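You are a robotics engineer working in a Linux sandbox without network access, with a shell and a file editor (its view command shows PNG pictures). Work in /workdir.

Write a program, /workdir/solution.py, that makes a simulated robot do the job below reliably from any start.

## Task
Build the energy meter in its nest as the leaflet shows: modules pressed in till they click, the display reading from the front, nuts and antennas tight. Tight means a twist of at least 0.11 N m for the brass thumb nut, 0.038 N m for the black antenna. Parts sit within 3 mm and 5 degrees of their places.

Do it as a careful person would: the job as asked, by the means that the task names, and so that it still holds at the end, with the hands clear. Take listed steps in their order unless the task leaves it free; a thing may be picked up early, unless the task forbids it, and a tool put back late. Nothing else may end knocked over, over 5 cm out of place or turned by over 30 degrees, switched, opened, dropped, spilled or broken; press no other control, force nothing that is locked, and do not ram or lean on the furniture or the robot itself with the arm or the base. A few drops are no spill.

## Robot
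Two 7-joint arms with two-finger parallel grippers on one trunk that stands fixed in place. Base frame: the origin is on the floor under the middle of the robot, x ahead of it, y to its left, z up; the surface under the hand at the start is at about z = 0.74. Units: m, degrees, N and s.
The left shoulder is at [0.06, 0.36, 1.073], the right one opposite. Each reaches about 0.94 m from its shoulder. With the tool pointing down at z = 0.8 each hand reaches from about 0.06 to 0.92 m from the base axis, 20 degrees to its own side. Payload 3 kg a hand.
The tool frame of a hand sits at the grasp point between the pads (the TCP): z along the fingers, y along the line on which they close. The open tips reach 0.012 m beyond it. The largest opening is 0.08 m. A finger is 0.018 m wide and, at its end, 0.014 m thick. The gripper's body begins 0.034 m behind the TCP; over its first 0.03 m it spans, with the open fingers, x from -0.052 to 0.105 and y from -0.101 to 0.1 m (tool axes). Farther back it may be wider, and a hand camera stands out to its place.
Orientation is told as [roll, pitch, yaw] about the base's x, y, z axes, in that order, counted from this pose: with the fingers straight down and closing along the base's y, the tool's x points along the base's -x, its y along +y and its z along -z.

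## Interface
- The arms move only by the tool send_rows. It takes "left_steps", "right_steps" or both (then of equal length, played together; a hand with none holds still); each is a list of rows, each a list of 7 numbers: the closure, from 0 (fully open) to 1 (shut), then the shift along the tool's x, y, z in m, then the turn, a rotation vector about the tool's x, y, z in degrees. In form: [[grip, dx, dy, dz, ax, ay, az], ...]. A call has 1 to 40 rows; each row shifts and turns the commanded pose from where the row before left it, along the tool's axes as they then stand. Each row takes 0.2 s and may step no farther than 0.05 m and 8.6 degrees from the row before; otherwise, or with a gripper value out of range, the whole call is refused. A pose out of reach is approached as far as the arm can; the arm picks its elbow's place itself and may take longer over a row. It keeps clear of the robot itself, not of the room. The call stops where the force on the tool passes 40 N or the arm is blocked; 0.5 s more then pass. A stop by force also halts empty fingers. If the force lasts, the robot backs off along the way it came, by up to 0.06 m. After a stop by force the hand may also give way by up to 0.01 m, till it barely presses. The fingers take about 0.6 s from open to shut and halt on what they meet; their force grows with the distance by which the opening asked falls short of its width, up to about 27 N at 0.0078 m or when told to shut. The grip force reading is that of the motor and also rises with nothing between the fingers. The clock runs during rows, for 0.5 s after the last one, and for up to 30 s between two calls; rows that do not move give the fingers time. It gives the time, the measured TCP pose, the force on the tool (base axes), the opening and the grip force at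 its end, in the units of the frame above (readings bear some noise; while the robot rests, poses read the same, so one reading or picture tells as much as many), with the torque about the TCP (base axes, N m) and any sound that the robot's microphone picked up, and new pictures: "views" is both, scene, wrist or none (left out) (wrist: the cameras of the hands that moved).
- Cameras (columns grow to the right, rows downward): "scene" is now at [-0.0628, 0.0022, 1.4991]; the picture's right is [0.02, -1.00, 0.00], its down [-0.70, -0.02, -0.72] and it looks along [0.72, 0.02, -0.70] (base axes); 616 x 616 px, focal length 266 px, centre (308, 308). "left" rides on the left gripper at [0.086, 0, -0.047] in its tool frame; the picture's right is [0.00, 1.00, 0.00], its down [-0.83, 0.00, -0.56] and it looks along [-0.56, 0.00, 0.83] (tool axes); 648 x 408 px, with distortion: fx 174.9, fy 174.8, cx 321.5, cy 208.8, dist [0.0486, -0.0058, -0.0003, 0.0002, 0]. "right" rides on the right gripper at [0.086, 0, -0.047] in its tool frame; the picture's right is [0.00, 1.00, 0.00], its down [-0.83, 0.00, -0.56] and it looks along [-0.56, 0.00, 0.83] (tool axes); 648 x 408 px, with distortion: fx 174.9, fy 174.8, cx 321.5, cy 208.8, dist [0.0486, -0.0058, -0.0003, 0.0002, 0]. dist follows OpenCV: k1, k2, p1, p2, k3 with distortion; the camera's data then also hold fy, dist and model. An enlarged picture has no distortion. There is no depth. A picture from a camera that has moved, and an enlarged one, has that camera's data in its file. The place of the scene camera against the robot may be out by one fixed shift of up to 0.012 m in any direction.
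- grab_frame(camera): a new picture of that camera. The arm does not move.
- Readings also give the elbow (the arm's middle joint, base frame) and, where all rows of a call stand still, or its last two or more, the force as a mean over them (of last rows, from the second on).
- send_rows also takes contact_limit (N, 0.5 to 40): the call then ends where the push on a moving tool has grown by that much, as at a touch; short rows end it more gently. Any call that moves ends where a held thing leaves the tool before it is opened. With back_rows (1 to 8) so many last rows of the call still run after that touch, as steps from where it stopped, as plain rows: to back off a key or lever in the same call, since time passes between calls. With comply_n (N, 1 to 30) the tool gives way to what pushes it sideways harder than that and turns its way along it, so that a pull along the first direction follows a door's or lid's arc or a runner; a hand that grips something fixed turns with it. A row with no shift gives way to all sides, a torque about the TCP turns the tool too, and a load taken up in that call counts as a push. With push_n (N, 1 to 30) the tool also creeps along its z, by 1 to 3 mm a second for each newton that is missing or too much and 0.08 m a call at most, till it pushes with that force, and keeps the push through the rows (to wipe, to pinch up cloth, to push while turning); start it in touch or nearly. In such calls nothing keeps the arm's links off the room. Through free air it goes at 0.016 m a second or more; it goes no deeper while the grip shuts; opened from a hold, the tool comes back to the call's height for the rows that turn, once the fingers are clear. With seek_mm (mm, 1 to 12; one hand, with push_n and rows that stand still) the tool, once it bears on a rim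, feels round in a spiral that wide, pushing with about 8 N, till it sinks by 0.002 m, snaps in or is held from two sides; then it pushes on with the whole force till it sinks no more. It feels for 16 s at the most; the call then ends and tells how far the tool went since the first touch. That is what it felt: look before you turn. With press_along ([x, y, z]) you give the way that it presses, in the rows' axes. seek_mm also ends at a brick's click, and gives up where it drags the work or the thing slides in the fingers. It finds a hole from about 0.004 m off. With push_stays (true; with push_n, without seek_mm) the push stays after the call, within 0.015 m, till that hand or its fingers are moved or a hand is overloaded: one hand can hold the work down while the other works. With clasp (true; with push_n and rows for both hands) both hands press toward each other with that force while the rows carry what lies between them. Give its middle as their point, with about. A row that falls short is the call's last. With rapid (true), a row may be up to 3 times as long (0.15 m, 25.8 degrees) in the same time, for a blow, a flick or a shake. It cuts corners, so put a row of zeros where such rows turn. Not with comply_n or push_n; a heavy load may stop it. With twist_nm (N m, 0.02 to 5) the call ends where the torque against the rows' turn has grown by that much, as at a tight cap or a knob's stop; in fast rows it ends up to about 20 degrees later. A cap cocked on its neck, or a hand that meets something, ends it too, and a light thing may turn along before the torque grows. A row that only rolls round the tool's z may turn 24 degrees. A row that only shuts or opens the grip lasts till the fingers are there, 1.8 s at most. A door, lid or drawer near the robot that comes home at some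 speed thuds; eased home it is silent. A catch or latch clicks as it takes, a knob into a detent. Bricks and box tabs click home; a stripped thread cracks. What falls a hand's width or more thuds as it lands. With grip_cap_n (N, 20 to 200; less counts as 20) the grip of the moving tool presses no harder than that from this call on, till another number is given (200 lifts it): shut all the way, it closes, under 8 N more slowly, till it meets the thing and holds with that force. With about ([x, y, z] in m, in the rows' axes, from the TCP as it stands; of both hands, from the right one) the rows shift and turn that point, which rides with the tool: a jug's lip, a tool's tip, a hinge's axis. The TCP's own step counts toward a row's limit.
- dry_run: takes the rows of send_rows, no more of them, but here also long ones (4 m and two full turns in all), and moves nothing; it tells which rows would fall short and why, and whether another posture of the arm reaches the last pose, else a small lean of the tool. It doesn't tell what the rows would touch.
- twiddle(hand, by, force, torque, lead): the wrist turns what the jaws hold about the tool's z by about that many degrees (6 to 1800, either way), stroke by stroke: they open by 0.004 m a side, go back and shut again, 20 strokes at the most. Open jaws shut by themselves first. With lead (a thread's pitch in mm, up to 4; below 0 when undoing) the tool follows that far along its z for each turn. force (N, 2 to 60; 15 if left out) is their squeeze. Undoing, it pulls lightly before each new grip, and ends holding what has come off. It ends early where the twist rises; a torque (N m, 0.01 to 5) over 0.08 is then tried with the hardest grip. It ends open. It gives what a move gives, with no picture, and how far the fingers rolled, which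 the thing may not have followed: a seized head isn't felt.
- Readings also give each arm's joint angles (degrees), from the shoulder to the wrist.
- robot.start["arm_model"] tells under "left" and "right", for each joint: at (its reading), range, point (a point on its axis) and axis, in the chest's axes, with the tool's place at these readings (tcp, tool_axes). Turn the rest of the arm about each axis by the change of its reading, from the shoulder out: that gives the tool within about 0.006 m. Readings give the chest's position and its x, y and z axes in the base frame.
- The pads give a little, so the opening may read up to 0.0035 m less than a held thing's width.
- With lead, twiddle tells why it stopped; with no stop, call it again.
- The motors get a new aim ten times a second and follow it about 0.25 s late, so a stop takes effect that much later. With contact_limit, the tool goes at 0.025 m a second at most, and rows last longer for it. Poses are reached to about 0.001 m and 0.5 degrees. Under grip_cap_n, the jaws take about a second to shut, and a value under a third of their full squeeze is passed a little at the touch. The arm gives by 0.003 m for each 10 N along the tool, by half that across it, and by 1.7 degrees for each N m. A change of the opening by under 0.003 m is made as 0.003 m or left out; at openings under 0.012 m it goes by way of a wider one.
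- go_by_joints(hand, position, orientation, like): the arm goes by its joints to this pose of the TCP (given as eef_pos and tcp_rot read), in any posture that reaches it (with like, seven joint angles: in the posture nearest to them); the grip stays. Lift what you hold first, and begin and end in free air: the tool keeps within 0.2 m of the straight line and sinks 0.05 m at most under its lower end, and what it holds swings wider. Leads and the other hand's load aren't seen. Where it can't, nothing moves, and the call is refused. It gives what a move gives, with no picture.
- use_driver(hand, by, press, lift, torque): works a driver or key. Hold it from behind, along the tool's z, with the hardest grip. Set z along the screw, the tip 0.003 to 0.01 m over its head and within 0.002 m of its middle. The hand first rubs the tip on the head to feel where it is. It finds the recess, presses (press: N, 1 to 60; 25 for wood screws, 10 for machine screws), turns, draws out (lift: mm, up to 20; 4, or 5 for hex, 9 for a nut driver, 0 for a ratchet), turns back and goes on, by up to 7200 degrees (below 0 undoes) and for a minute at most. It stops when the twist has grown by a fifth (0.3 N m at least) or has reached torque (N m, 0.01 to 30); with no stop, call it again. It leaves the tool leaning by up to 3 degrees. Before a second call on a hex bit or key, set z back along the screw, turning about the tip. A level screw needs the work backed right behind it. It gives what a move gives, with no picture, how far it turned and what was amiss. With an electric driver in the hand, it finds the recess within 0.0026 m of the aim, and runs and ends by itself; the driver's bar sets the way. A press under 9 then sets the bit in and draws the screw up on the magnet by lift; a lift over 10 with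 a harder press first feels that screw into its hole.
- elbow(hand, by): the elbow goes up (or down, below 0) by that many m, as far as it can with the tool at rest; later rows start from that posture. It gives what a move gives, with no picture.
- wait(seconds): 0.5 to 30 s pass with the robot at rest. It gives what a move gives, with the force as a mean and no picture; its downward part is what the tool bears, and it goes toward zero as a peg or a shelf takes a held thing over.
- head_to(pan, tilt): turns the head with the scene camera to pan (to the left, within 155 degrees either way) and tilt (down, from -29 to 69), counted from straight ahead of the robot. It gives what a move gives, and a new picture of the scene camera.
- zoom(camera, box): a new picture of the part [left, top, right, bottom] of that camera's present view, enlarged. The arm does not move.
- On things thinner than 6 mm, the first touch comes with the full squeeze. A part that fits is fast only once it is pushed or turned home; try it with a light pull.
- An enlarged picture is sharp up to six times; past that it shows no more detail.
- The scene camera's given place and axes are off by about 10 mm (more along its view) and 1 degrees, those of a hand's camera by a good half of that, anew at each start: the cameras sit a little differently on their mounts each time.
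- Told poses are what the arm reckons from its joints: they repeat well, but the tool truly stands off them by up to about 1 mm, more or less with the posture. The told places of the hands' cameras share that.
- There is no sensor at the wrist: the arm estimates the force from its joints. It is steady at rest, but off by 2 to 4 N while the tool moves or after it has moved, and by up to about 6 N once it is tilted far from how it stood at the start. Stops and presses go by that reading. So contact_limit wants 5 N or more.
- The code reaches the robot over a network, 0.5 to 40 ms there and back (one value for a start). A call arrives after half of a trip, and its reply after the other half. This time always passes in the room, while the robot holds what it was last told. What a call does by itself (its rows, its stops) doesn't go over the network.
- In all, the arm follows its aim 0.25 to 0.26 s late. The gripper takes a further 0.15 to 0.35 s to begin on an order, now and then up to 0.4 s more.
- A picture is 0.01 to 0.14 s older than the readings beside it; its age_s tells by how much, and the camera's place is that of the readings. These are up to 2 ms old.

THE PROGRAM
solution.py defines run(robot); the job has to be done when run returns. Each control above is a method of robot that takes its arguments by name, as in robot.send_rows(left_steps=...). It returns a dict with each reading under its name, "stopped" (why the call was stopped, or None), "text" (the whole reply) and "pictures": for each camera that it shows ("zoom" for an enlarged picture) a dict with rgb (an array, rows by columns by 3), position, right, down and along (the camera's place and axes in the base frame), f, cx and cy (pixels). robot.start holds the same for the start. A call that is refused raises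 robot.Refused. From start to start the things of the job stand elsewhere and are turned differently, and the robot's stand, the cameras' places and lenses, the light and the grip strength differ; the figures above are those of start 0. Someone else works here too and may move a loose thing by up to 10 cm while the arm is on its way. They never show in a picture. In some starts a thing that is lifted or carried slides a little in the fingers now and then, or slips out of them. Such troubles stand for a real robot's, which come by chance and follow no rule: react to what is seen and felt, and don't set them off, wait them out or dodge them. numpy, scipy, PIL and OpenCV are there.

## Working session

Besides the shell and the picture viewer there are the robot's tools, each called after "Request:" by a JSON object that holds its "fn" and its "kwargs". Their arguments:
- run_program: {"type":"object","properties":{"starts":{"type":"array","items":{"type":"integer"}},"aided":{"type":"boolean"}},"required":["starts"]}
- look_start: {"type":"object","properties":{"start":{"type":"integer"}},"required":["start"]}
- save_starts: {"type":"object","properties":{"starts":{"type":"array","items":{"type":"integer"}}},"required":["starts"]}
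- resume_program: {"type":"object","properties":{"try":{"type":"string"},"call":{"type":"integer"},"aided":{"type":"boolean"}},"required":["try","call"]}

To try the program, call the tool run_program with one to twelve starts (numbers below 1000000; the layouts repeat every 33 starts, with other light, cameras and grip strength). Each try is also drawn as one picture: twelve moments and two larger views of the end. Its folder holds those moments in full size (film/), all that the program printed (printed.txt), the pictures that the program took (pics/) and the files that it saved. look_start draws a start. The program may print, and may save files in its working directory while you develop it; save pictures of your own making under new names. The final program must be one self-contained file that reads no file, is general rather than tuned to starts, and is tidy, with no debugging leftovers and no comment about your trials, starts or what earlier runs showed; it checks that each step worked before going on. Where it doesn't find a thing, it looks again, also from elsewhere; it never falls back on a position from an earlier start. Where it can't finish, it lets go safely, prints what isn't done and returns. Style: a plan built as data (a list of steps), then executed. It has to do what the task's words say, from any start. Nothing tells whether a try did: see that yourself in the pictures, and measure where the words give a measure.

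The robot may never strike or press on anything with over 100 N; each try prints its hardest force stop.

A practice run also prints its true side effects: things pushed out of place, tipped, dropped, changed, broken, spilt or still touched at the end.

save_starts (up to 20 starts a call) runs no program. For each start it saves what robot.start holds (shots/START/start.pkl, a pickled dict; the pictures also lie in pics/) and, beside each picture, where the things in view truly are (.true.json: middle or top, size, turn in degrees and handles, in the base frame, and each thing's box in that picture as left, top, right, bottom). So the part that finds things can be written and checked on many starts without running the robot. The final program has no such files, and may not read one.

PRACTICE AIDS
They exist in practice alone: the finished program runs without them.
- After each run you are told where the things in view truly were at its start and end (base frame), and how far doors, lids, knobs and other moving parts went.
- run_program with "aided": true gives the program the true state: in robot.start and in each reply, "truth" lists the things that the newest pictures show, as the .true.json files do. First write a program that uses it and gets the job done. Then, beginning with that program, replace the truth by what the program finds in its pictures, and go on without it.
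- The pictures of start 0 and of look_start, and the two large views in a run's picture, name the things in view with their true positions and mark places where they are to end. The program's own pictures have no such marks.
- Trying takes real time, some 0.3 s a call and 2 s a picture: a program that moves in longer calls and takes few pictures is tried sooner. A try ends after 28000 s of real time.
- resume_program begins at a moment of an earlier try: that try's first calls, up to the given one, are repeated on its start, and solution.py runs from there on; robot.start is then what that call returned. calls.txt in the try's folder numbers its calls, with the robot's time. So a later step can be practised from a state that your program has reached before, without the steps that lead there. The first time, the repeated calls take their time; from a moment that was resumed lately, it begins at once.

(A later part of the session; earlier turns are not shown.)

```bash
cd /workdir/dev; cat src/30_*.py src/40_*.py
```

```text
# ---------------------------------------------------------------- the robot

FULL_GAP = 80.0
TIP, PAD_TOP, PAD_HALF = 12.0, -5.4, 8.7
CAMERA_AXES = np.array([[0, -0.8267, -0.5626], [1, 0, 0], [0, -0.5626, 0.8267]])
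CAMERA_AT = np.array([86.0, 0.0, -47.0])

# The hand without its fingers: body, rear box, camera, camera bracket, wrist.
HAND = np.array([box(21, 102, (-56, -33.5)), box(31, 104, (-105, -56)), box((-53, -28), 20, (-110, -45.5)),
                 shift(89, 0, -68) @ turn("y", -32) @ box(12.7, 14, 12.7), box((20, 95), 15, (-105, -72)),
                 box(52, 52, (-260, -100))])

# The finger on the tool's +y side, with y counted from its pad: its solid, and the edges that the hand's camera sees.
FINGER = np.array([box(PAD_HALF, (0, 14.4), (PAD_TOP, TIP)), shift(0, 16, -13) @ turn("x", 30) @ box(10.3, 3.8, 8.5),
                   box(10.5, (16, 26), (-35, -20))])
FINGER_EDGES = np.array([
    [(-8.59, 8.2, -5.52), (-8.54, 0.3, -5.33)], [(-8.5, 8.1, -5.7), (8.5, 8.09, -5.67)],
    [(8.67, 9.5, -5.2), (8.69, 9.55, 9.0)], [(7.19, 9.9, 11.29), (7.08, 1.0, 11.16)],
    [(8.7, 14.49, -5.3), (8.44, 14.48, 8.4)], [(8.72, 15.69, -5.4), (10.08, 24.04, -20.05)],
    [(-9.12, 8.04, -5.64), (-10.33, 16.45, -20.21)],
])


def fingers(gap):
    return np.concatenate([turn("z", a) @ shift(0, gap / 2, 0) @ FINGER for a in (0, 180)])


def finger_edges(gap):
    return np.vstack([line(*(ends + [0, gap / 2, 0]) * [1, side, 1], 14) for ends in FINGER_EDGES for side in (1, -1)])


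def camera_pose(picture):
    """The camera's pose as the robot tells it."""
    pose = shift(*np.asarray(picture["position"]) * 1000)
    u, _, vt = np.linalg.svd(np.array([picture[k] for k in ("right", "down", "along")], float).T)
    pose[:3, :3] = u @ vt
    return pose


class Camera:
    """A camera that takes enlarged pictures, with its mounting error and its colour cast taken out."""

    def __init__(self, robot, name):
        self.robot, self.name = robot, name
        self.lens = robot.start["pictures"][name]
        self.size = np.array(self.lens["rgb"].shape[1::-1])
        self.error = np.eye(4)
        self.gain = np.full(3, 1 / 255, np.float32)

    def frame(self, told, points):
        """The corners of the part of the whole picture that shows the points, from that told pose."""
        q = apply(inv(told @ self.error), points)
        flat = q[:, :2] / np.maximum(q[:, 2:], 5.0)
        k1, k2 = self.lens.get("dist", (0, 0))[:2]
        r2 = np.minimum((flat ** 2).sum(1, keepdims=True), 5.0)
        pixels = flat * (1 + k1 * r2 + k2 * r2 ** 2) * self.lens["f"] + [self.lens["cx"], self.lens["cy"]]
        return pixels.min(0), pixels.max(0)

    def zoom(self, low, high):
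        """The told pose of the camera, and a picture of that part of its view."""
        least = self.size / 13
        half, middle = np.maximum((high - low) / 2, least), np.clip((low + high) / 2, least, self.size - least)
        part = np.r_[np.maximum(middle - half, 0), np.minimum(middle + half, self.size)]
        picture = self.robot.zoom(camera=self.name, box=np.round(part, 1).tolist())["pictures"]["zoom"]
        told = camera_pose(picture)
        centre = np.array([picture["cx"], picture["cy"]]) - 0.5
        return told, View(picture["rgb"].astype(np.float32) * self.gain, told @ self.error, picture["f"], centre)

    def balance(self, view, points, true_colour):
        """Set the colours right by points that mostly show a known colour."""
        self.gain = self.gain * np.float32(true_colour / np.median(sample(view.rgb, view.pixels(points[view.shows(points)])), axis=0))


class Arm:
    """One arm: its motions, its gripper and its camera."""

    def __init__(self, robot, name):
        self.robot, self.name = robot, name
        self.side = 1 if name == "left" else -1
        chest = np.array(robot.start["chest position"]) * 1000
        self.shoulder = chest + np.array(robot.start["arm_model"][name]["point"][0]) * 1000
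        self.park = tool_pose((400, self.side * 455, 1000))
        self.camera = Camera(robot, name)
        self.offsets, self.shunned = [], []
        self.opening, self.clicked = FULL_GAP, False
        self.read(robot.start)
        self.aim = self.pose.copy()

    def read(self, reply):
        self.reply = reply
        self.pose = shift(*np.array(reply[self.name + "_eef_pos"]) * 1000)
        self.pose[:3, :3] = Rotation.from_euler("xyz", reply[self.name + "_tcp_rot"], degrees=True).as_matrix() @ DOWN[:3, :3]
        self.gap = reply[self.name + "_finger_gap"] * 1000
        self.force = np.array(reply[self.name + "_contact_force"])
        self.clicked |= "snap" in str(reply.get("heard"))
        return reply

    @property
    def parked(self):
        return apart(self.aim, self.park)[0] < 20

    def posture(self, poses):
        """For each pose of the tool, with the elbow up: the span from shoulder to wrist, and the wrist's twist, bend and roll."""
        def dot(a, b):
            return (a * b).sum(-1, keepdims=True)

        z = poses[:, :3, 2]
        flange = poses[:, :3, 3] - 207 * z - self.shoulder
        forearm = unit(unit(flange * [1, 1, 0]) - 0.45 * UP)
        for _ in range(5):
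            out = unit(forearm - z * dot(forearm, z))
            wrist = flange - 88 * out
            span = np.clip(np.sqrt(dot(wrist, wrist)), 100, 719)
            dip = np.arccos((span ** 2 + 392.8 ** 2 - 326.6 ** 2) / (2 * span * 392.8)) + np.radians(12.1)
            across = unit(np.cross(UP, wrist))
            forearm = unit(wrist) * np.cos(dip) + np.cross(across, unit(wrist)) * np.sin(dip)
        twist, bend = np.degrees(np.arccos(np.clip([dot(np.cross(out, z), across), dot(forearm, z)], -1, 1)))
        roll = self.side * np.degrees(np.arctan2(dot(out, poses[:, :3, 1]), -dot(out, poses[:, :3, 0])))
        return np.hstack([span, twist, bend, wrap(roll - 45)]).T

    def strain(self, poses):
        """How near each pose of the tool is to the limits of the arm, or to poses that it shuns: 0 at ease, 1 at about the limit."""
        span, twist, bend, roll = self.posture(poses)
        crowding = np.linalg.norm(poses[:, :2, 3] - self.park[:2, 3] * [1, -1], axis=1)
        limits = [(400 - crowding) / 150, (span - 670) / 38, (360 - span) / 90, (32 - bend) / 20, (twist - 70) / 45,
                  (np.abs(roll) - 135) / 22, 0 * span]
        for pose in self.shunned:
            off = (poses - pose) ** 2
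            limits.append(1.6 * np.exp(-off[:, :2, 3].sum(1) / 900 - off[:, :3, :3].sum((1, 2)) / 0.6))
        return np.max(limits, axis=0)

    def unwound(self, pose):
        """The tool's place, lean and yaw, the yaw counted so that turning between two of them keeps within the wrist's range."""
        out, lean = pose[:3, 3] - self.shoulder, unit(np.cross(pose[:3, 2], UP)) * angle(pose[:3, 2], -UP)
        near = np.degrees(np.arctan2(out[1], out[0])) - self.side * (45 + self.posture(pose[None])[3, 0])
        return np.r_[pose[:3, 3], lean[:2], near + wrap(heading(spin(-lean) @ pose @ DOWN) - near)]

    def between(self, a, b, step):
        """Poses from a to b that speed up and slow down, step apart at the most."""
        first = self.unwound(a)
        change = self.unwound(b) - first
        change[5] = wrap(change[5]) if abs(wrap(change[5])) < 12 else change[5]
        rows = max(np.linalg.norm(change[:3]) / step, (np.hypot(*change[3:5]) + abs(change[5])) / 8)
        if rows <= 1:
            return [b]
        index = np.arange(int(np.ceil(rows)) + 2)
        speed = np.minimum((np.minimum(index, index[::-1]) + 0.5) / 2, 1.0)
        return [shift(*x[:3]) @ spin((*x[3:5], 0)) @ turn("z", x[5]) @ DOWN for x in first + np.outer(np.cumsum(speed) / speed.sum(), change)]

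    def path(self, goals, step):
        return [pose for a, b in zip((self.aim, *goals), goals) for pose in self.between(a, b, step)]

    def rows(self, poses):
        closure = float(np.clip(1 - self.opening / FULL_GAP, 0, 1))
        steps = [inv(a) @ b for a, b in zip((self.aim, *poses), poses)]
        return {self.name + "_steps": [[closure, *np.round(step[:3, 3] / 1000, 6).tolist(), *np.round(rotvec(step), 4).tolist()]
                                       for step in steps]}

    def manages(self, goals):
        """Whether a dry run gets the tool through the goals."""
        poses = self.path(goals, 45)
        return "fall short" not in self.robot.dry_run(**self.rows(poses[::-(len(poses) // 41 + 1)][::-1]))["text"]

    def play(self, poses, **options):
        """Send the poses as rows; the reply tells why they stopped, if they did."""
        for first in range(0, len(poses), 40):
            self.read(self.robot.send_rows(**self.rows(poses[first:first + 40]), **options))
            self.aim = poses[first:first + 40][-1]
            if self.reply["stopped"]:
                break
        distance, turned = apart(self.aim, self.pose)
        if self.reply["stopped"] or "push_n" in options or distance > 4 or turned > 2:
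            self.aim = self.pose.copy()
        return self.reply

    def go(self, *goals, step=45.0):
        """Move through free air by way of the goals."""
        for way in (goals, goals[-1:]):
            if self.play(self.path(way, step))["stopped"]:
                raise Trouble(f"the {self.name} arm was stopped: {self.reply['stopped']}")
            distance, turned = apart(self.pose, goals[-1])
            if distance < 4 and turned < 2:
                return
            if distance > 20:
                break
        self.shunned.append(goals[-1])
        raise Trouble(f"the {self.name} arm fell short")

    def rise(self, height):
        """Go straight up as far as the arm can, up to that much."""
        self.play(self.path([raised(self.aim, height)], 20))

    def unwind(self):
        """Rise well above the table, and go by the joints into a plain posture."""
        self.rise(max(1050 - self.aim[2, 3], 0))
        self.read(self.robot.go_by_joints(hand=self.name, position=[0.52, 0.2 * self.side, 1.05], orientation=[0, 0, 0],
                                          like=[19, -10, 0, 133, 0, 55, 19]))
        self.aim = self.pose.copy()

    def straighten(self):
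        """Bring the elbow back up; over many moves it wanders aside, toward the wall or into the head's view."""
        def joint(number):
            return self.reply[self.name + "_joint angles"][number - 1]

        if abs(joint(3)) > 20:
            self.read(self.robot.elbow(hand=self.name, by=0.3))
        if self.parked and (abs(joint(3)) > 45 or joint(6) < 0):
            self.unwind()
            self.go(self.park)

    def feel(self, goal, limit, step=4.0):
        """Move slowly till the goal is reached or the push grows by limit newtons; whether something was touched."""
        return bool(self.play(self.between(self.aim, goal, step), contact_limit=limit)["stopped"])

    def push(self, force, **options):
        """Push along the tool with that many newtons, then draw back till the push is gone."""
        self.play([self.aim] * (3 if options else 15), push_n=force, **options)
        for _ in range(3):
            if self.force[2] > 5:
                back = 0.5 * self.force[2]
                self.play([raised(self.aim, share * back) for share in (0.3, 0.7, 1, 1)])
                self.settle()
        self.aim = self.pose.copy()

    def twist(self, degrees, torque, lead):
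        """Turn what is between the fingers, stroke by stroke; how far they rolled, and whether the torque was reached."""
        reply = self.read(self.robot.twiddle(hand=self.name, by=degrees, force=15, torque=torque, lead=lead))
        self.aim, self.opening = self.pose.copy(), self.gap
        return reply.get("fingers rolled", 0), "torque" in str(reply["stopped"])

    def settle(self):
        """Rest a moment, and bring the reckoning of the commanded pose closer to the measured one."""
        self.read(self.robot.wait(seconds=0.5))
        miss = np.r_[self.pose[:3, 3] - self.aim[:3, 3], rotvec(self.pose @ inv(self.aim))]
        self.aim = nudged(self.aim, 0.4 * miss)

    def grip(self, opening, rows=1, **options):
        self.opening = opening
        return self.play([self.aim] * rows, **options)

    def mount(self):
        """The pose of the camera in the tool's frame, as the robot tells it."""
        pose = shift(*(np.mean(self.offsets, axis=0) if self.offsets else CAMERA_AT))
        pose[:3, :3] = CAMERA_AXES
        return pose

    def look(self, points):
        """An enlarged picture of the points, from where the arm rests."""
        told, view = self.camera.zoom(*self.camera.frame(self.pose @ self.mount(), points))
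        self.offsets.append(apply(inv(self.pose), told[:3, 3]))
        view.tool = told @ inv(self.mount())
        view.screen = view.tool @ fingers(self.gap)
        return view

    def calibrate(self):
        """Find how the camera sits on its mount, from the edges of the fingers at two openings."""
        views, edges = [], []
        for opening in (FULL_GAP, 24.0):
            self.grip(opening, rows=5)
            self.settle()
            view = self.look(corners(self.pose @ box(20, opening / 2 + 26, (-25, 19))))
            views.append(View(view.rgb, np.eye(4), view.f, view.centre))
            edges.append(finger_edges((opening + self.gap) / 2))
        edges = {id(view): placed(inv(self.mount()), some) for view, some in zip(views, edges)}
        shifts = [shift(*by) for by in spots(*2 * [np.arange(-16.5, 17, 1.5)], np.arange(-36, 37, 1.5))]
        support = sum(edge_support(view, edges[id(view)][::3], shifts) for view in views)
        fit = fit_pose(views, lambda view, _: edges[id(view)], np.eye(4), [10, 10, 10, 1, 1, 1], (2, 1.5, 1, 0.6, 0.4, 0.3),
                       start=shifts[support.argmax()])
        if fit.share < 0.55:
            raise Trouble(f"the {self.name} camera does not see the fingers")
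        self.camera.error = inv(fit.pose)


# ---------------------------------------------------------------- the parts
# A board's frame lies in the middle of its top face with x toward the terminal or the antenna sockets.
# A small part's frame lies in its middle with z up; on the meter, its x runs along the boards.

@dataclass(eq=False)
class Kind:
    """What a part looks like, how it may lie, and where the fingers may take it.

    colours pairs a colour with points at which it shows. rests are the turns in which the part lies on a level
    surface, alike those that leave it as it is, guises those that only the mark on its top tells apart; the mark
    of a round part is a row of radii at which its top is plain. A grip from above is a frame on its top, the width
    there along that frame's y, and how far the finger tips reach below it. Let go at one of its tilts, the part rocks
    back onto its face.
    """
    name: str
    solid: np.ndarray
    edges: object
    colours: list
    rests: list
    alike: list
    grips: list
    round: bool = False
    flat: bool = False
    mark: np.ndarray = None
    guises: list = field(default_factory=lambda: LEVEL)
    tilts: tuple = (0,)

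    @cached_property
    def hull(self):
        return corners(self.solid)

    @cached_property
    def radius(self):
        return np.linalg.norm(self.hull, axis=1).max()


def colour(hue=(0, 360), saturation=(0, 1), value=(0, 9)):
    """The test for a colour in a picture that is balanced so that the bare table is a grey of about 0.6."""
    return lambda hsv: np.all((hsv >= [hue[0], saturation[0], value[0]]) & (hsv <= [hue[1], saturation[1], value[1]]), axis=-1)


GREEN = colour((95, 150), (0.45, 1), (0.08, 9))
PURPLE = colour((245, 300), (0.4, 1), (0.08, 9))
ORANGE = colour((15, 45), (0.5, 1), (0.25, 9))
BLUE = colour((198, 232), (0.64, 1), (0.12, 9))
BRASS = colour((28, 90), (0.35, 1), (0.1, 9))
BROWN = colour((10, 48), (0.2, 1), (0.06, 0.55))
BLACK = colour(value=(0, 0.2))
WHITE = colour(saturation=(0, 0.25), value=(0.18, 9))

LEVEL = [np.eye(4)]
HALF_TURNS = [turn("z", a) for a in (0, 180)]
FOUR_WAYS = [*HALF_TURNS, turn("x", 180), turn("y", 180)]
FACES = [np.eye(4), turn("y", 90), turn("x", 90), turn("y", 180), turn("y", -90), turn("x", -90)]
MARK_GRAIN = 0.125
SPINS = [turn("z", a) for a in range(0, 360, 15)]
STUDS = [(-80, 21), (-80, -21), (50, 21), (50, -21)]
POSTS = [(78, 18), (78, -18)]


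def board_edges(sockets, eye):
    out = [oblong((0, 0, 0), 90, 28, 16, 0.06)]
    out += [arc((*stud, 0), radius, 14) for stud in STUDS for radius in (5.3, 3.0)]
    for x, half_x, half_y in sockets:
        out += [walls((x, 0), (half_x + 2.2, half_y + 2.2), 0, 3.6, eye, count=5),
                walls((x, 0), (half_x + 0.5, half_y + 0.5), 0, 3.6, eye, inside=True, count=5)]
    return np.vstack(out)


def power_edges(eye):
    return np.vstack([board_edges([(-54, 11, 17), (-22, 7, 10), (2, 7, 10), (26, 7, 10)], eye),
                      block((73, 0, 7.5), (9, 20, 7.5), eye)])


def logic_edges(eye):
    return np.vstack([board_edges([(-48, 20, 13), (22, 15, 11)], eye), rim((-10, 0, 10.7), 6.3, eye, near=False),
                      *(flanks(post, 3.1, 4, 9, eye, 4) for post in POSTS)])


def cover_edges(eye):
    return np.vstack([oblong((0, 0, 0), 73, 28, 16, 0.06), oblong((-33, 0, 0), 18, 11), oblong((21.25, 10.65, 0), 30, 6.05),
                      *(arc((x, y, 0), 3.1, 14) for x, y, _ in spots((-65, 65), (-21, 21), 0))])


def antenna_edges(eye):
    return np.vstack([flanks((0, 0), 5.9, -29, -15, eye, 5), flanks((0, 0), 5.3, -11, 33, eye, 12),
                      rim((0, 0, -38), 5.7, eye, near=True), rim((0, 0, -30.2), 5.9, eye, near=True),
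                      rim((0, 0, 36), 4.6, eye, near=False, half=1.0)])


def nest_edges(eye):
    out = [oblong((0, 0, 0), 96, 33, 16)]
    for stud in STUDS:
        out += [flanks(stud, 2.5, 10, 43, eye), flanks(stud, 2.5, 48, 55, eye, 3), rim((*stud, 4.4), 5.3, eye, near=True, count=6), arc((*stud, 57), 1.4, 6)]
    return np.vstack(out)


def nut_edges(eye):
    return lathed([(9.3, -3.6, 6.5), (5.8, -6.7, -3.6)], [(8.55, 6.5), (2.8, 6.5), (8.55, -3.6), (5.6, -6.7), (3.4, -6.7)], eye)


def stencil(half, lines=(), frame=None):
    """The mark on a face of these half sizes: lines of text, each with its x and y range, or an embossed oblong."""
    ink = np.zeros(np.rint(2 * np.array(half[::-1]) / MARK_GRAIN).astype(int), np.float32)

    def pixel(x, y):
        return round((half[0] + x) / MARK_GRAIN), round((half[1] - y) / MARK_GRAIN)

    for text, x, y in lines:
        sheet = cv2.putText(np.zeros((90, 500), np.uint8), text, (9, 60), cv2.FONT_HERSHEY_SIMPLEX, 2, 1, 7)
        left, top, width, height = cv2.boundingRect(sheet)
        (a, b), (c, d) = pixel(x[0], y[1]), pixel(x[1], y[0])
        ink[b:d, a:c] = cv2.resize(sheet[top:top + height, left:left + width].astype(np.float32), (c - a, d - b))
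    if frame:
        a = np.radians(np.arange(5, 360, 10))
        ring = np.c_[np.cos(a), np.sin(a)]
        cv2.polylines(ink, [np.array([pixel(*p) for p in 1.6 * ring + np.sign(ring) * (np.array(frame) - 1.6)])], True, 1, 2)
    return cv2.GaussianBlur(ink, (0, 0), 2)


def module(name, half, colours, mark, face=None, outline=None, alike=LEVEL, guises=FOUR_WAYS):
    """A block that is pressed into a socket; face gives the half sizes of an oblong on its top."""
    def edges(eye):
        lines = [oblong((0, 0, half[2]), *face, 6, 0.2)] if face and eye[2] > half[2] + 0.15 * np.hypot(*eye[:2]) else []
        return np.vstack([outline(half, eye) if outline else block(np.zeros(3), half, eye), *lines])
    grips = [(shift(z=half[2]), 2 * half[1], bite) for bite in (8.5, 7, 5.5)]
    return Kind(name, np.array([box(*half)]), edges, colours, FACES if face else FACES[:3], alike, grips, mark=mark, guises=guises)


def turned(name, radius, half, bites, edges, colours, rests=FACES[:2], **more):
    return Kind(name, np.array([box(radius, radius, half)]), edges, colours, rests, SPINS,
                [(shift(z=half), 2 * radius, bite) for bite in bites], round=True, **more)


def board(name, solid, edges, colours, grips):
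    return Kind(name, np.array(solid), edges, colours, LEVEL, LEVEL, grips, flat=True)


BY_THE_EDGES = [(shift(x), 56, bite) for bite in (4.2, 2.8) for x in (-15, 5, -35, -52)]
BARE = spots((-70, -35, 0, 35, 60), (-24, 24), 0)
POWER = board("power board", [box(90, 28, (-1.6, 0)), box((-67.2, 35.2), 12.2, (0, 3.8)), box((-67.2, -40.8), 19.2, (0, 3.8)),
                              box((64, 82), 20, (0, 15))],
              power_edges, [(GREEN, BARE), (ORANGE, spots((67, 79), (-15, 0, 15), 15))],
              [*BY_THE_EDGES, *((shift(x, 0, 3.8), 24.4, 3) for x in (2, -22, 26)), (shift(73, 0, 15), 40, 10), (shift(-54, 0, 3.8), 38.4, 3),
               (shift(73, 0, 15) @ turn("z", 90), 18, 10)])
LOGIC = board("logic board", [box(90, 28, (-1.6, 0)), box((-70.2, 39.2), 15.2, (0, 3.8)), box((-16.3, -3.7), 6.3, (0, 10.7)),
                              box((73.5, 82.5), 22.5, (0, 9.5))],
              logic_edges, [(PURPLE, BARE), (BRASS, spots(78, (-18, 18), (3, 6))), (BLACK, spots((-12, -8), (-3, 3), 8))],
              [*BY_THE_EDGES, (shift(-10, 0, 10.7), 12.6, 6.5), (shift(22, 0, 3.8), 26.4, 3), (shift(-48, 0, 3.8), 30.4, 3),
               *((shift(-10, 0, 10.7) @ turn("z", a), 12.6, 6) for a in (90, 45, -45))])
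COVER = board("cover", [box(73, 28, (-18, 0))], cover_edges,
              [(WHITE, spots((-58, -12, 25, 58), (-22, 22), 0)), (colour((200, 240), (0.35, 1)), spots((-7, 49.5), (6, 10, 15), 0))],
              [(shift(x), 56, 7) for x in (0, 20, -20, 40, -40)])
SUPPLY = module("supply module", (11, 17, 8), [(BLACK, spots((-7, 0, 7), (-12, 12), (-4, 6)))],
                stencil((8.5, 5.5), [("Haldruk", (-7.4, 7.4), (0.1, 3.1)), ("5 V 3 W", (-7.4, 7.4), (-3.7, -0.8))]))
TRANSFORMER = module("transformer", (7, 10, 9.5), [(BLUE, spots((-5, 5), (-7, 0, 7), (-7, 0, 7)))], stencil((5.3, 8.3), frame=(4.5, 7.5)),
                     outline=bevelled, alike=HALF_TURNS, guises=[turn("x", a) for a in (0, 180, 90, 270)])
MARKED = {TRANSFORMER: module("transformer", (7, 10, 9.5), TRANSFORMER.colours, None, face=(4.5, 7.5), outline=bevelled)}
DISPLAY = module("display", (20, 13, 6.5), [(WHITE, spots((-18, 0, 18), (-11, 11), (-4, 6)))],
                 stencil((15.5, 8.6), [("00000.0", (-14.4, 14.4), (-0.2, 5.6)), ("kWh", (3.7, 14.4), (-7.9, -4))]), face=(17, 9.9))
RADIO = module("radio module", (15, 11, 6.2), [(lambda hsv: BROWN(hsv) | WHITE(hsv), spots((-11, 0, 11), (-7, 7), (-4, 4))),
                                                (BROWN, spots((-12, 12), (-8, 8), -4))],
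               stencil((9.5, 5), [("Ionbury", (-7.7, 7.7), (-0.1, 3.8)), ("RM-24", (-6.3, 6.3), (-3.9, -1))]), face=(12.5, 8.5))
SPACER = turned("spacer", 6, 12, (13, 10), lambda eye: tube(6, 2.9, 12, eye), [(WHITE, spots((-3, 3), (-3, 3), (-9, -4, 1)))],
                mark=np.arange(3.5, 5, 0.2), guises=[np.eye(4), turn("y", 180)])
NUT = turned("thumb nut", 9, 6.5, (9.5, 7.5), nut_edges, [(BRASS, spots((-5, 5), (-5, 5), (-3, 1, 5)))], [*FACES[:2], FACES[3]],
             mark=np.arange(3.6, 7.9, 0.2), guises=[np.eye(4), shift(z=3) @ turn("y", 180)], tilts=(0, 20, -20))
ANTENNA = turned("antenna", 5.9, 38, (18,), antenna_edges, [(BLACK, spots((-2, 2), (-2, 2), (-20, -5, 10, 25))), (BRASS, spots((-3, 3), (-3, 3), -37))])
NEST = board("nest", [box(104, 41, (-9, 0)), *(shift(*stud, 0) @ box(2.5, 2.5, (0, 57)) for stud in STUDS)], nest_edges,
             [(WHITE, spots((-60, -20, 20), (-15, 15), 0))], [])
```

```bash
cd /workdir/dev; cat src/45_*.py src/50_*.py
```

```text
# ---------------------------------------------------------------- the bench
# The bench's frame lies on the table under the middle of the nest, with x toward the leaflet and y to the left.

TABLE_HEIGHT = 740.0
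MAT = box((-123, 135), 349, (0, 8))
MAT_COLOUR = np.array([0.27, 0.415, 0.58])
ON_MAT = spots(np.arange(-110, 121, 10), np.arange(-330, 331, 10), 8)
NEST_ON_BENCH = shift(0, 0, 17) @ turn("z", -90)
FIXTURES = np.array([
    box(600, 900, (-50, 0)), MAT,
    *(shift(-34, -160 - 48 * k, 8) @ box(2, 2, (0, 9)) for k in range(4)),  # pegs for the spacers
    *(shift(-85, -155 - 52 * k, 8) @ box(2, 2, (0, 6)) for k in range(4)),  # pegs for the nuts
    *(shift(x, y, 8) @ box(20, 4, (0, 9)) for x, y, _ in spots((5, 90), (190, 270), 0)),  # rails for the boards
    box((-147, 350), (-700, -389), (0, 81)), box((-110, 330), (-700, -420), (0, 145)),  # bin, and what is heaped in it
    box((-150, 320), (390, 700), (0, 70)), box((-900, 600), (690, 800), (0, 1200)),  # tray and wall
])
LEAFLET_ON_BENCH = shift(176, 0, 0)
LEAFLET = np.array([turn("y", 27) @ box((0, 90), 209, (0, 305)), box((3, 195), 209, (0, 5))])
TABLE_EDGE = -395
OPEN_TABLE = np.array([box((TABLE_EDGE, 340), 389, 999), box((TABLE_EDGE, -148), 520, 999)])


def within(solid, point):
    return bool((np.abs(np.linalg.inv(solid) @ np.r_[point, 1])[..., :3].max(-1) <= 1).any())


def bench_edges(eye):
    nest = placed(NEST_ON_BENCH, nest_edges(apply(inv(NEST_ON_BENCH), eye)))
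    return np.vstack([oblong((6, 0, 8), 129, 349, 40, 0.04), nest])


def leaflet_edges(_):
    """The sides and the foot of the leaflet, and the lines between its lowest panels."""
    uprights = [line((0, y, 6), (0, y, height), count) for y, height, count in ((208, 150, 24), (-208, 150, 24), (99, 99, 8), (-51, 99, 8))]
    return placed(turn("y", 27), np.vstack([*uprights, *(line((0, -208, z), (0, 208, z), count) for z, count in ((6, 24), (99, 12)))]))


class Ground:
    """What a loose part may lie on: the table, the mat, and the level solids on them."""

    def __init__(self, bench, *solids):
        boxes = np.concatenate([bench @ FIXTURES[:2], *solids])
        self.bench, self.into = bench, np.linalg.inv(boxes)[:, :2]
        self.tops = boxes[:, 2, 3] + np.abs(boxes[:, 2, 2])

    def heights(self, points):
        over = np.abs(self.into @ np.c_[points, np.ones(len(points))].T).max(1) <= 1
        return np.where(over, self.tops[:, None], self.tops[0]).max(0)

    def under(self, point):
        return np.r_[point[:2], self.heights(point[None])]

    def settled(self, kind, pose):
        """The pose of a small part, made level if it nearly is, and then set on the ground if it nearly lies there."""
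        up = max(np.vstack([axes := squared(kind, pose)[:3, :3].T, -axes]), key=lambda axis: axis[2])
        if kind.flat or angle(up, UP) > 4.5:
            return pose
        pose = nudged(pose, np.r_[0, 0, 0, unit(np.cross(up, UP)) * angle(up, UP)])
        sunk = self.under(pose[:3, 3])[2] - apply(squared(kind, pose), kind.hull)[:, 2].min()
        return raised(pose, sunk) if -2 < sunk < 3.5 else pose

    def plain(self, point):
        """Whether there is nothing but the table, or nothing but the mat, round a point."""
        heights = self.heights(point + 12 * spots((-1, 0, 1), (-1, 0, 1), 0))
        return np.ptp(heights) == 0 and heights[0] <= self.tops[1]

    def places(self, view, pixels):
        """Where small things lie that the picture shows at these pixels."""
        out = view.at_height(pixels, self.tops[0] + 8)
        for level in np.unique(self.tops):
            points = view.at_height(pixels, level + 8)
            out = np.where(self.heights(points)[:, None] >= level, points, out)
        return out


# ---------------------------------------------------------------- finding things in pictures

def seen_edges(edges):
    """The edges of a shape as fit_pose asks for them."""
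    return lambda view, pose: edges(apply(inv(pose), view.eye))


def resting(kind, attitude, floor):
    """The pose of a part that is turned so and touches the floor under its origin."""
    pose = attitude.copy()
    pose[:3, 3] = floor - UP * (kind.hull @ attitude[2, :3]).min()
    return pose


def squared(kind, pose):
    """The pose of a lying round part, spun about its axis so that its y is level; any other pose as it is."""
    if not kind.round or abs(pose[2, 2]) > 0.95:
        return pose
    return pose @ turn("z", np.degrees(np.arctan2(pose[2, 1], pose[2, 0])))


class Matcher:
    """Slides a part's outline and colours over a picture, up to reach mm from a place."""

    def __init__(self, kind, view, centre, reach, grain=None):
        self.kind, self.grain = kind, grain or max(0.6, kind.radius / 36)
        self.step = np.degrees(2.5 * self.grain / kind.radius)
        self.patch = view.aimed_at(centre, reach + 1.3 * kind.radius + 6, self.grain)
        self.slack = int(reach / self.grain)
        self.hsv = cv2.cvtColor(self.patch.rgb, cv2.COLOR_RGB2HSV)
        self.tints = [test(self.hsv) for test, _ in kind.colours]

    @cached_property
    def windows(self):
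        layers = np.concatenate([self.patch.edge_maps, self.tints], dtype=np.float32)
        return np.lib.stride_tricks.sliding_window_view(layers, 2 * (2 * self.slack + 1,), (1, 2))

    def gather(self, layer, pixels):
        column, row = np.clip(np.rint(pixels).astype(int) - self.slack, 0, self.windows.shape[1] - 1).T
        return self.windows[layer, row, column].mean(0)

    def scores(self, pose):
        """How well the picture shows a part that lies so, for each shift of it by whole pixels."""
        pixels, normals = edge_normals(self.patch, placed(pose, self.kind.edges(apply(inv(pose), self.patch.eye))))
        tint = [self.gather(DIRECTIONS + i, self.patch.pixels(apply(pose, points))) for i, (_, points) in enumerate(self.kind.colours)]
        return self.gather(direction_bins(normals), pixels) * (0.15 + 0.85 * tint[0]) * (0.5 + 0.5 * sum(tint) / len(tint))

    def match(self, pose):
        """The best place for a part that is turned so and lies that high."""
        patch, score = self.patch, self.scores(pose)
        row, column = np.unravel_index(score.argmax(), score.shape)
        found = pose.copy()
        found[:3, 3] = patch.at_height(patch.pixels(pose[:3, 3]) + [column - self.slack, row - self.slack], pose[2, 3])
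        return Fit(found, float(score.max()))

    def level(self, floor):
        """The best match for each way in which the part can rest on a level floor."""
        kind, out = self.kind, []
        for rest in kind.rests:
            period = 1 if kind.round and rest[2, 2] > 0.9 else 360 if kind.round or kind.flat else 180
            poses = [resting(kind, turn("z", yaw) @ rest, floor) for yaw in np.arange(0, period, 1.5 * self.step)]
            for pose in poses:
                pose[:3, 3] = self.patch.at_height(self.patch.centre, pose[2, 3])
            out.append(best(map(self.match, poses)))
        return out

    def tilted(self, fit):
        """Improve a match by tipping and lifting the part."""
        steps = np.array(list(itertools.product((0,), (0,), *4 * [(-1, 0, 1)]))) * [0, 0, 0.06 * self.kind.radius, 1.5, 1.5, 1]
        for size in (1, 1, 0.5):
            fit = best(self.match(nudged(fit.pose, size * step * np.repeat([1, self.step], 3))) for step in steps)
        return fit


def best(fits):
    return max(fits, key=lambda fit: fit.share)


def mosaic(views):
    """One picture made of several that a camera took from one place."""
    f = max(view.f for view in views)
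    flat = np.vstack([(np.array([(0, 0), view.rgb.shape[1::-1]]) - view.centre) / view.f for view in views])
    width, height = (np.ptp(flat, axis=0) * f).astype(int)
    out = View(np.zeros((height, width, 3), np.float32), views[0].pose, f, -flat.min(0) * f)
    for view in views:
        scale = f / view.f
        warp = np.c_[scale * np.eye(2), out.centre - scale * view.centre]
        cv2.warpAffine(view.rgb, warp, (width, height), out.rgb, cv2.INTER_LINEAR, cv2.BORDER_TRANSPARENT)
    return out


def blobs(view, ground):
    """Places where the picture differs from what lies round about, the plainest first."""
    middle = view.at_height(np.array(view.rgb.shape[1::-1]) / 2, ground.tops[0])
    shrink = min(0.8 / view.scale(middle), 1.0)
    small = cv2.resize(np.clip(view.tones * 14, 0, 255).astype(np.uint8), None, fx=shrink, fy=shrink, interpolation=cv2.INTER_AREA)
    odd = cv2.GaussianBlur(np.linalg.norm(small.astype(np.float32) - cv2.medianBlur(small, 41), axis=2), (0, 0), 3)
    rows, columns = np.nonzero((odd == ndimage.maximum_filter(odd, 9)) & (odd > 5))
    order = np.argsort(-odd[rows, columns])
    return ground.places(view, (np.c_[columns, rows][order] + 0.5) / shrink)


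def detect(kind, view, ground, places, known):
    """The parts of a kind that the picture shows near the places, the likeliest first; known is a solid of other things."""
    found, tried = [], np.empty((0, 3))
    reach = 1.1 * kind.radius + 2 if kind is not ANTENNA else 25
    for place in places[~hidden(places, view.eye, known)]:
        if within(ground.bench @ OPEN_TABLE, place) and np.all(np.linalg.norm(tried - place, axis=1) > 0.5 * reach):
            tried = np.vstack([tried, place])
            matcher = Matcher(kind, view, place, reach)
            if all(tint.sum() * matcher.grain ** 2 > area for tint, area in zip(matcher.tints, (0.3 * kind.radius ** 2, 12))):
                fit = best(matcher.level(ground.under(place)))
                if fit.share > 0.2:
                    middle = fit.pose[:3, 3]
                    found.append(best(Matcher(kind, view, middle, 0.2 * kind.radius + 3).level(ground.under(middle))))
    out = []
    for fit in sorted(found, key=lambda fit: -fit.share):
        if kind.flat and not out:
            fit = Matcher(kind, view, fit.pose[:3, 3], 20).tilted(fit)
        beyond = fit.pose[:3, 3] + 40 * unit(fit.pose[:3, 3] - view.eye)
        if not any(hidden(beyond[None], view.eye, other.pose @ kind.solid)[0] for other in out):
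            out += [fit] * (not hidden(fit.pose[None, :3, 3], view.eye, known)[0])
    return out


def locate(kind, view, ground, place, reach):
    """The pose of a loose part that rests within reach mm of a place in a close picture."""
    def fitted(pose):
        pose = fit_pose([view], seen_edges(kind.edges), pose, spread, matcher.grain * np.array([2.5, 1.5, 1])).pose
        fit = fit_pose([view], seen_edges(kind.edges), pose, spread, (0.7, 0.5, 0.4))
        return Fit(fit.pose, fit.share * matcher.match(fit.pose).share)

    place = best(Matcher(kind, view, place, reach).level(ground.under(place))).pose[:3, 3]
    matcher, spread = Matcher(kind, view, place, 0.2 * kind.radius + 3), [9, 9, 0.6, 0.05, 0.05, 9]
    if kind.flat:
        return locate_board(kind, view, matcher, ground.under(place))
    starts = [fit.pose for fit in matcher.level(ground.under(place))]
    return best(map(fitted, starts + [pose @ turn("x", 90) for pose in starts if kind is TRANSFORMER and abs(pose[2, 0]) > 0.9]))


def attitudes(kind, step):
    """Turns that are about step degrees apart and cover all the ways in which a part can stand, lie or lean."""
    count = int(41253 / step ** 2)
    axes = [turn("z", 137.508 * i) @ turn("y", np.degrees(np.arccos(1 - (2 * i + 1) / count))) for i in range(count)]
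    return [axis @ turn("z", a) for axis in axes for a in np.arange(0, 1 if kind.round else 180, step)]


def sweep(kind, views, place, reach, grain, step):
    """For each attitude of a part, the place within reach at which the pictures together show it best; the likeliest first."""
    matchers = [Matcher(kind, view, place, 1.3 * reach, grain) for view in views]
    points, cells, fits = place + spots(*3 * [np.arange(-reach, reach, grain)]), [], []
    for matcher in matchers:
        columns, rows = np.rint(matcher.patch.pixels(points) - matcher.patch.centre).astype(int).T + matcher.slack
        cells.append(np.ravel_multi_index((rows, columns), 2 * [2 * matcher.slack + 1], mode="clip"))
    for attitude in attitudes(kind, step):
        score = sum(np.sqrt(matcher.scores(shift(*place) @ attitude)).take(some) for matcher, some in zip(matchers, cells))
        fits.append(Fit(shift(*points[score.argmax()]) @ attitude, score.max()))
    return [fit.pose for fit in sorted(fits, key=lambda fit: -fit.share)]


def triangulate(kind, views, pose):
    """The pose of a small part that is somewhere near the one given, from pictures that were taken from different sides."""
    def fitted(start, spread=(9, 9, 9, 9, 9, 9)):
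        fit = fit_pose(views, seen_edges(kind.edges), start, spread, (3, 2, 1.5, 1, 0.7, 0.5, 0.4), play=0.6)
        matches = [Matcher(kind, view, fit.pose[:3, 3], 2).match(fit.pose).share for view in views]
        return Fit(fit.pose, fit.share * np.prod(matches) ** (1 / len(views)))

    size = min(kind.radius, 22)
    place = sweep(kind, views, pose[:3, 3], 24, size / 8, 500 / max(kind.radius, 20))[0][:3, 3]
    anew = best(map(fitted, [pose, *sweep(kind, views, place, 0.5 * size, size / 14, 300 / max(kind.radius, 20))[:12]]))
    kept = fitted(pose, (2, 2, 0.2, 0.05, 0.05, 3))
    return anew if anew.share > 1.12 * kept.share else Fit(kept.pose, max(anew.share, kept.share))


def locate_board(kind, view, matcher, floor):
    """The pose of a board, which may lie on rails or lean on other things."""
    level = [matcher.level(floor + height * UP)[0] for height in (0, 6, 12, 18)]
    poses = [fit.pose for fit in level + [matcher.tilted(fit) for fit in level[::2]]]
    poses = [fit_pose([view], seen_edges(kind.edges), pose, [9, 9, 9, 8, 8, 9], reaches).pose
             for pose in poses for reaches in ((7, 4, 2.5, 1.5, 1, 0.7), (3, 2, 1.5, 1, 0.7))]
    return refine(kind, view, max(poses, key=lambda pose: agreement(kind, view, pose)))


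def likeliest(view, edges, pose, reach, step, yaws=0):
    """The pose shifted along its x and y by up to reach, and turned by the yaws; those that suit the picture best come first."""
    edges = edges(apply(inv(pose), view.eye))
    edges, shifts = edges[view.shows(apply(pose, edges[:, :3]))], np.arange(-reach, reach + 0.1, step)
    poses = [pose @ shift(x, y, 0) @ turn("z", yaw) for x, y, yaw in spots(shifts, shifts, yaws)]
    support = edge_support(view, edges, poses, max(0.8 * step * view.scale(pose[:3, 3]), 1.5))
    return [poses[i] for i in np.argsort(-support)]


def refine(kind, view, pose):
    """The pose of a part, improved by one more picture."""
    def fitted(start, spread):
        return fit_pose([view], seen_edges(kind.edges), pose, spread, (2, 1.5, 1, 0.7, 0.5)[not kind.flat:], start=start).pose

    if kind.flat:
        starts = [pose, *likeliest(view, kind.edges, pose, 9.6, 1.2, np.arange(-3, 4))[:4]]
        return best(Fit(found, agreement(kind, view, found)) for found in (fitted(start, [5, 5, 2, 1.5, 1.5, 3]) for start in starts))
    tilt = 0.05 if np.abs(pose[2, :3]).max() > np.cos(np.radians(0.5)) else 2
    seen = Matcher(kind, view, pose[:3, 3], 4).match(pose)
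    return Fit(fitted(seen.pose, [2, 2, 1, tilt, tilt, 3]), seen.share)


def agreement(kind, view, pose):
    """How much better than by chance the picture shows the edges of a board that lies so."""
    edges = placed(pose, kind.edges(apply(inv(pose), view.eye)))
    pixels, normals = edge_normals(view, edges[view.shows(edges[:, :3])])
    columns, rows = np.rint(pixels).astype(int).T
    return 1.6 * (view.edge_maps[direction_bins(normals), rows, columns].sum() / max(len(rows), 0.4 * len(edges)) - 0.5)


def held_pose(kind, view, pose):
    """The pose of a part in the fingers: about the one given, unless it has slid down or swung about their closing line."""
    def slid(x, z, pitch, yaw=0):
        return view.tool @ shift(x, 0, z + 7) @ turn("y", pitch) @ turn("z", yaw) @ shift(0, 0, -7) @ inv(view.tool)

    def fitted(x, z, pitch, yaw=0):
        fit = fit_pose([view], seen_edges(kind.edges), slid(0, z, pitch) @ pose, spread, (1.5, 1, 0.6, 0.4),
                       view.tool, slid(x, z, pitch, yaw) @ pose)
        distance, turned = apart(fit.pose, pose)
        return Fit(fit.pose, fit.share - 0.04 * min(distance + turned / 2, 4))

    edges = placed(pose, kind.edges(apply(inv(pose), view.eye)))
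    edges = edges[view.shows(edges[:, :3])]
    spread = [1, 0.5, 1, 1, 1, 1] if kind.flat else [0.6, 0.3, 1, 0.3, 0.7, 0.3]
    pitches = np.arange(-40, 41) * np.degrees(1 / kind.radius)
    slides = spots(np.arange(-4, 4.1) if kind.flat else 0, np.arange(-3, 8, 0.7), pitches[np.abs(pitches) < 21])
    support = edge_support(view, edges, [slid(*slide) for slide in slides], max(0.4 * view.scale(pose[:3, 3]), 1.5))
    slides = [(0, 0, 0), (-1.5, 0, 0), (1.5, 0, 0), *slides[np.argsort(-support)[:4]]]
    return best(fitted(*slide, yaw) for slide in slides for yaw in ((0, -1, 1) if kind.flat else (0,)))


def mark_evidence(kind, view, pose):
    """How strongly what the picture shows of a part's top speaks for, or against, its lying so."""
    top = pose @ shift(0, 0, kind.hull[:, 2].max())
    if kind.round:
        points = apply(top, spots(*2 * [np.arange(-0.9, 1, 0.3)], 0)[:, None, None] + kind.mark[:, None, None] * arc((0, 0, 0), 1, 24)[:, :3])
    else:
        height, width = np.array(kind.mark.shape) + 20
        x, y = np.meshgrid(np.arange(width) - width / 2, height / 2 - np.arange(height))
        points = apply(top, np.stack([x, y, 0 * x], -1) * MARK_GRAIN)
    facing = unit(view.eye - top[:3, 3]) @ top[:3, 2] * view.shows(points.reshape(-1, 3)[::61]).mean() ** 2
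    if facing < 0.25:
        return 0.0
    face = sample(view.tones, view.pixels(points)).mean(-1)
    if kind.round:
        score = min(2 * np.log(0.1 * kind.hull[:, 0].max() / (np.percentile(np.ptp(face, axis=1), 85, axis=1).min() + 0.01)), 2)
    else:
        face = cv2.GaussianBlur(face, (0, 0), 1)
        ink = cv2.GaussianBlur(np.abs(face - ndimage.median_filter(face, footprint=np.indices((33, 33)).sum(0) % 5 == 0)), (0, 0), 2)
        score = (cv2.matchTemplate(ink, kind.mark, cv2.TM_CCOEFF_NORMED).max() - 0.28) / 0.08
    return (facing - 0.25) * max(score, -1.5)
```

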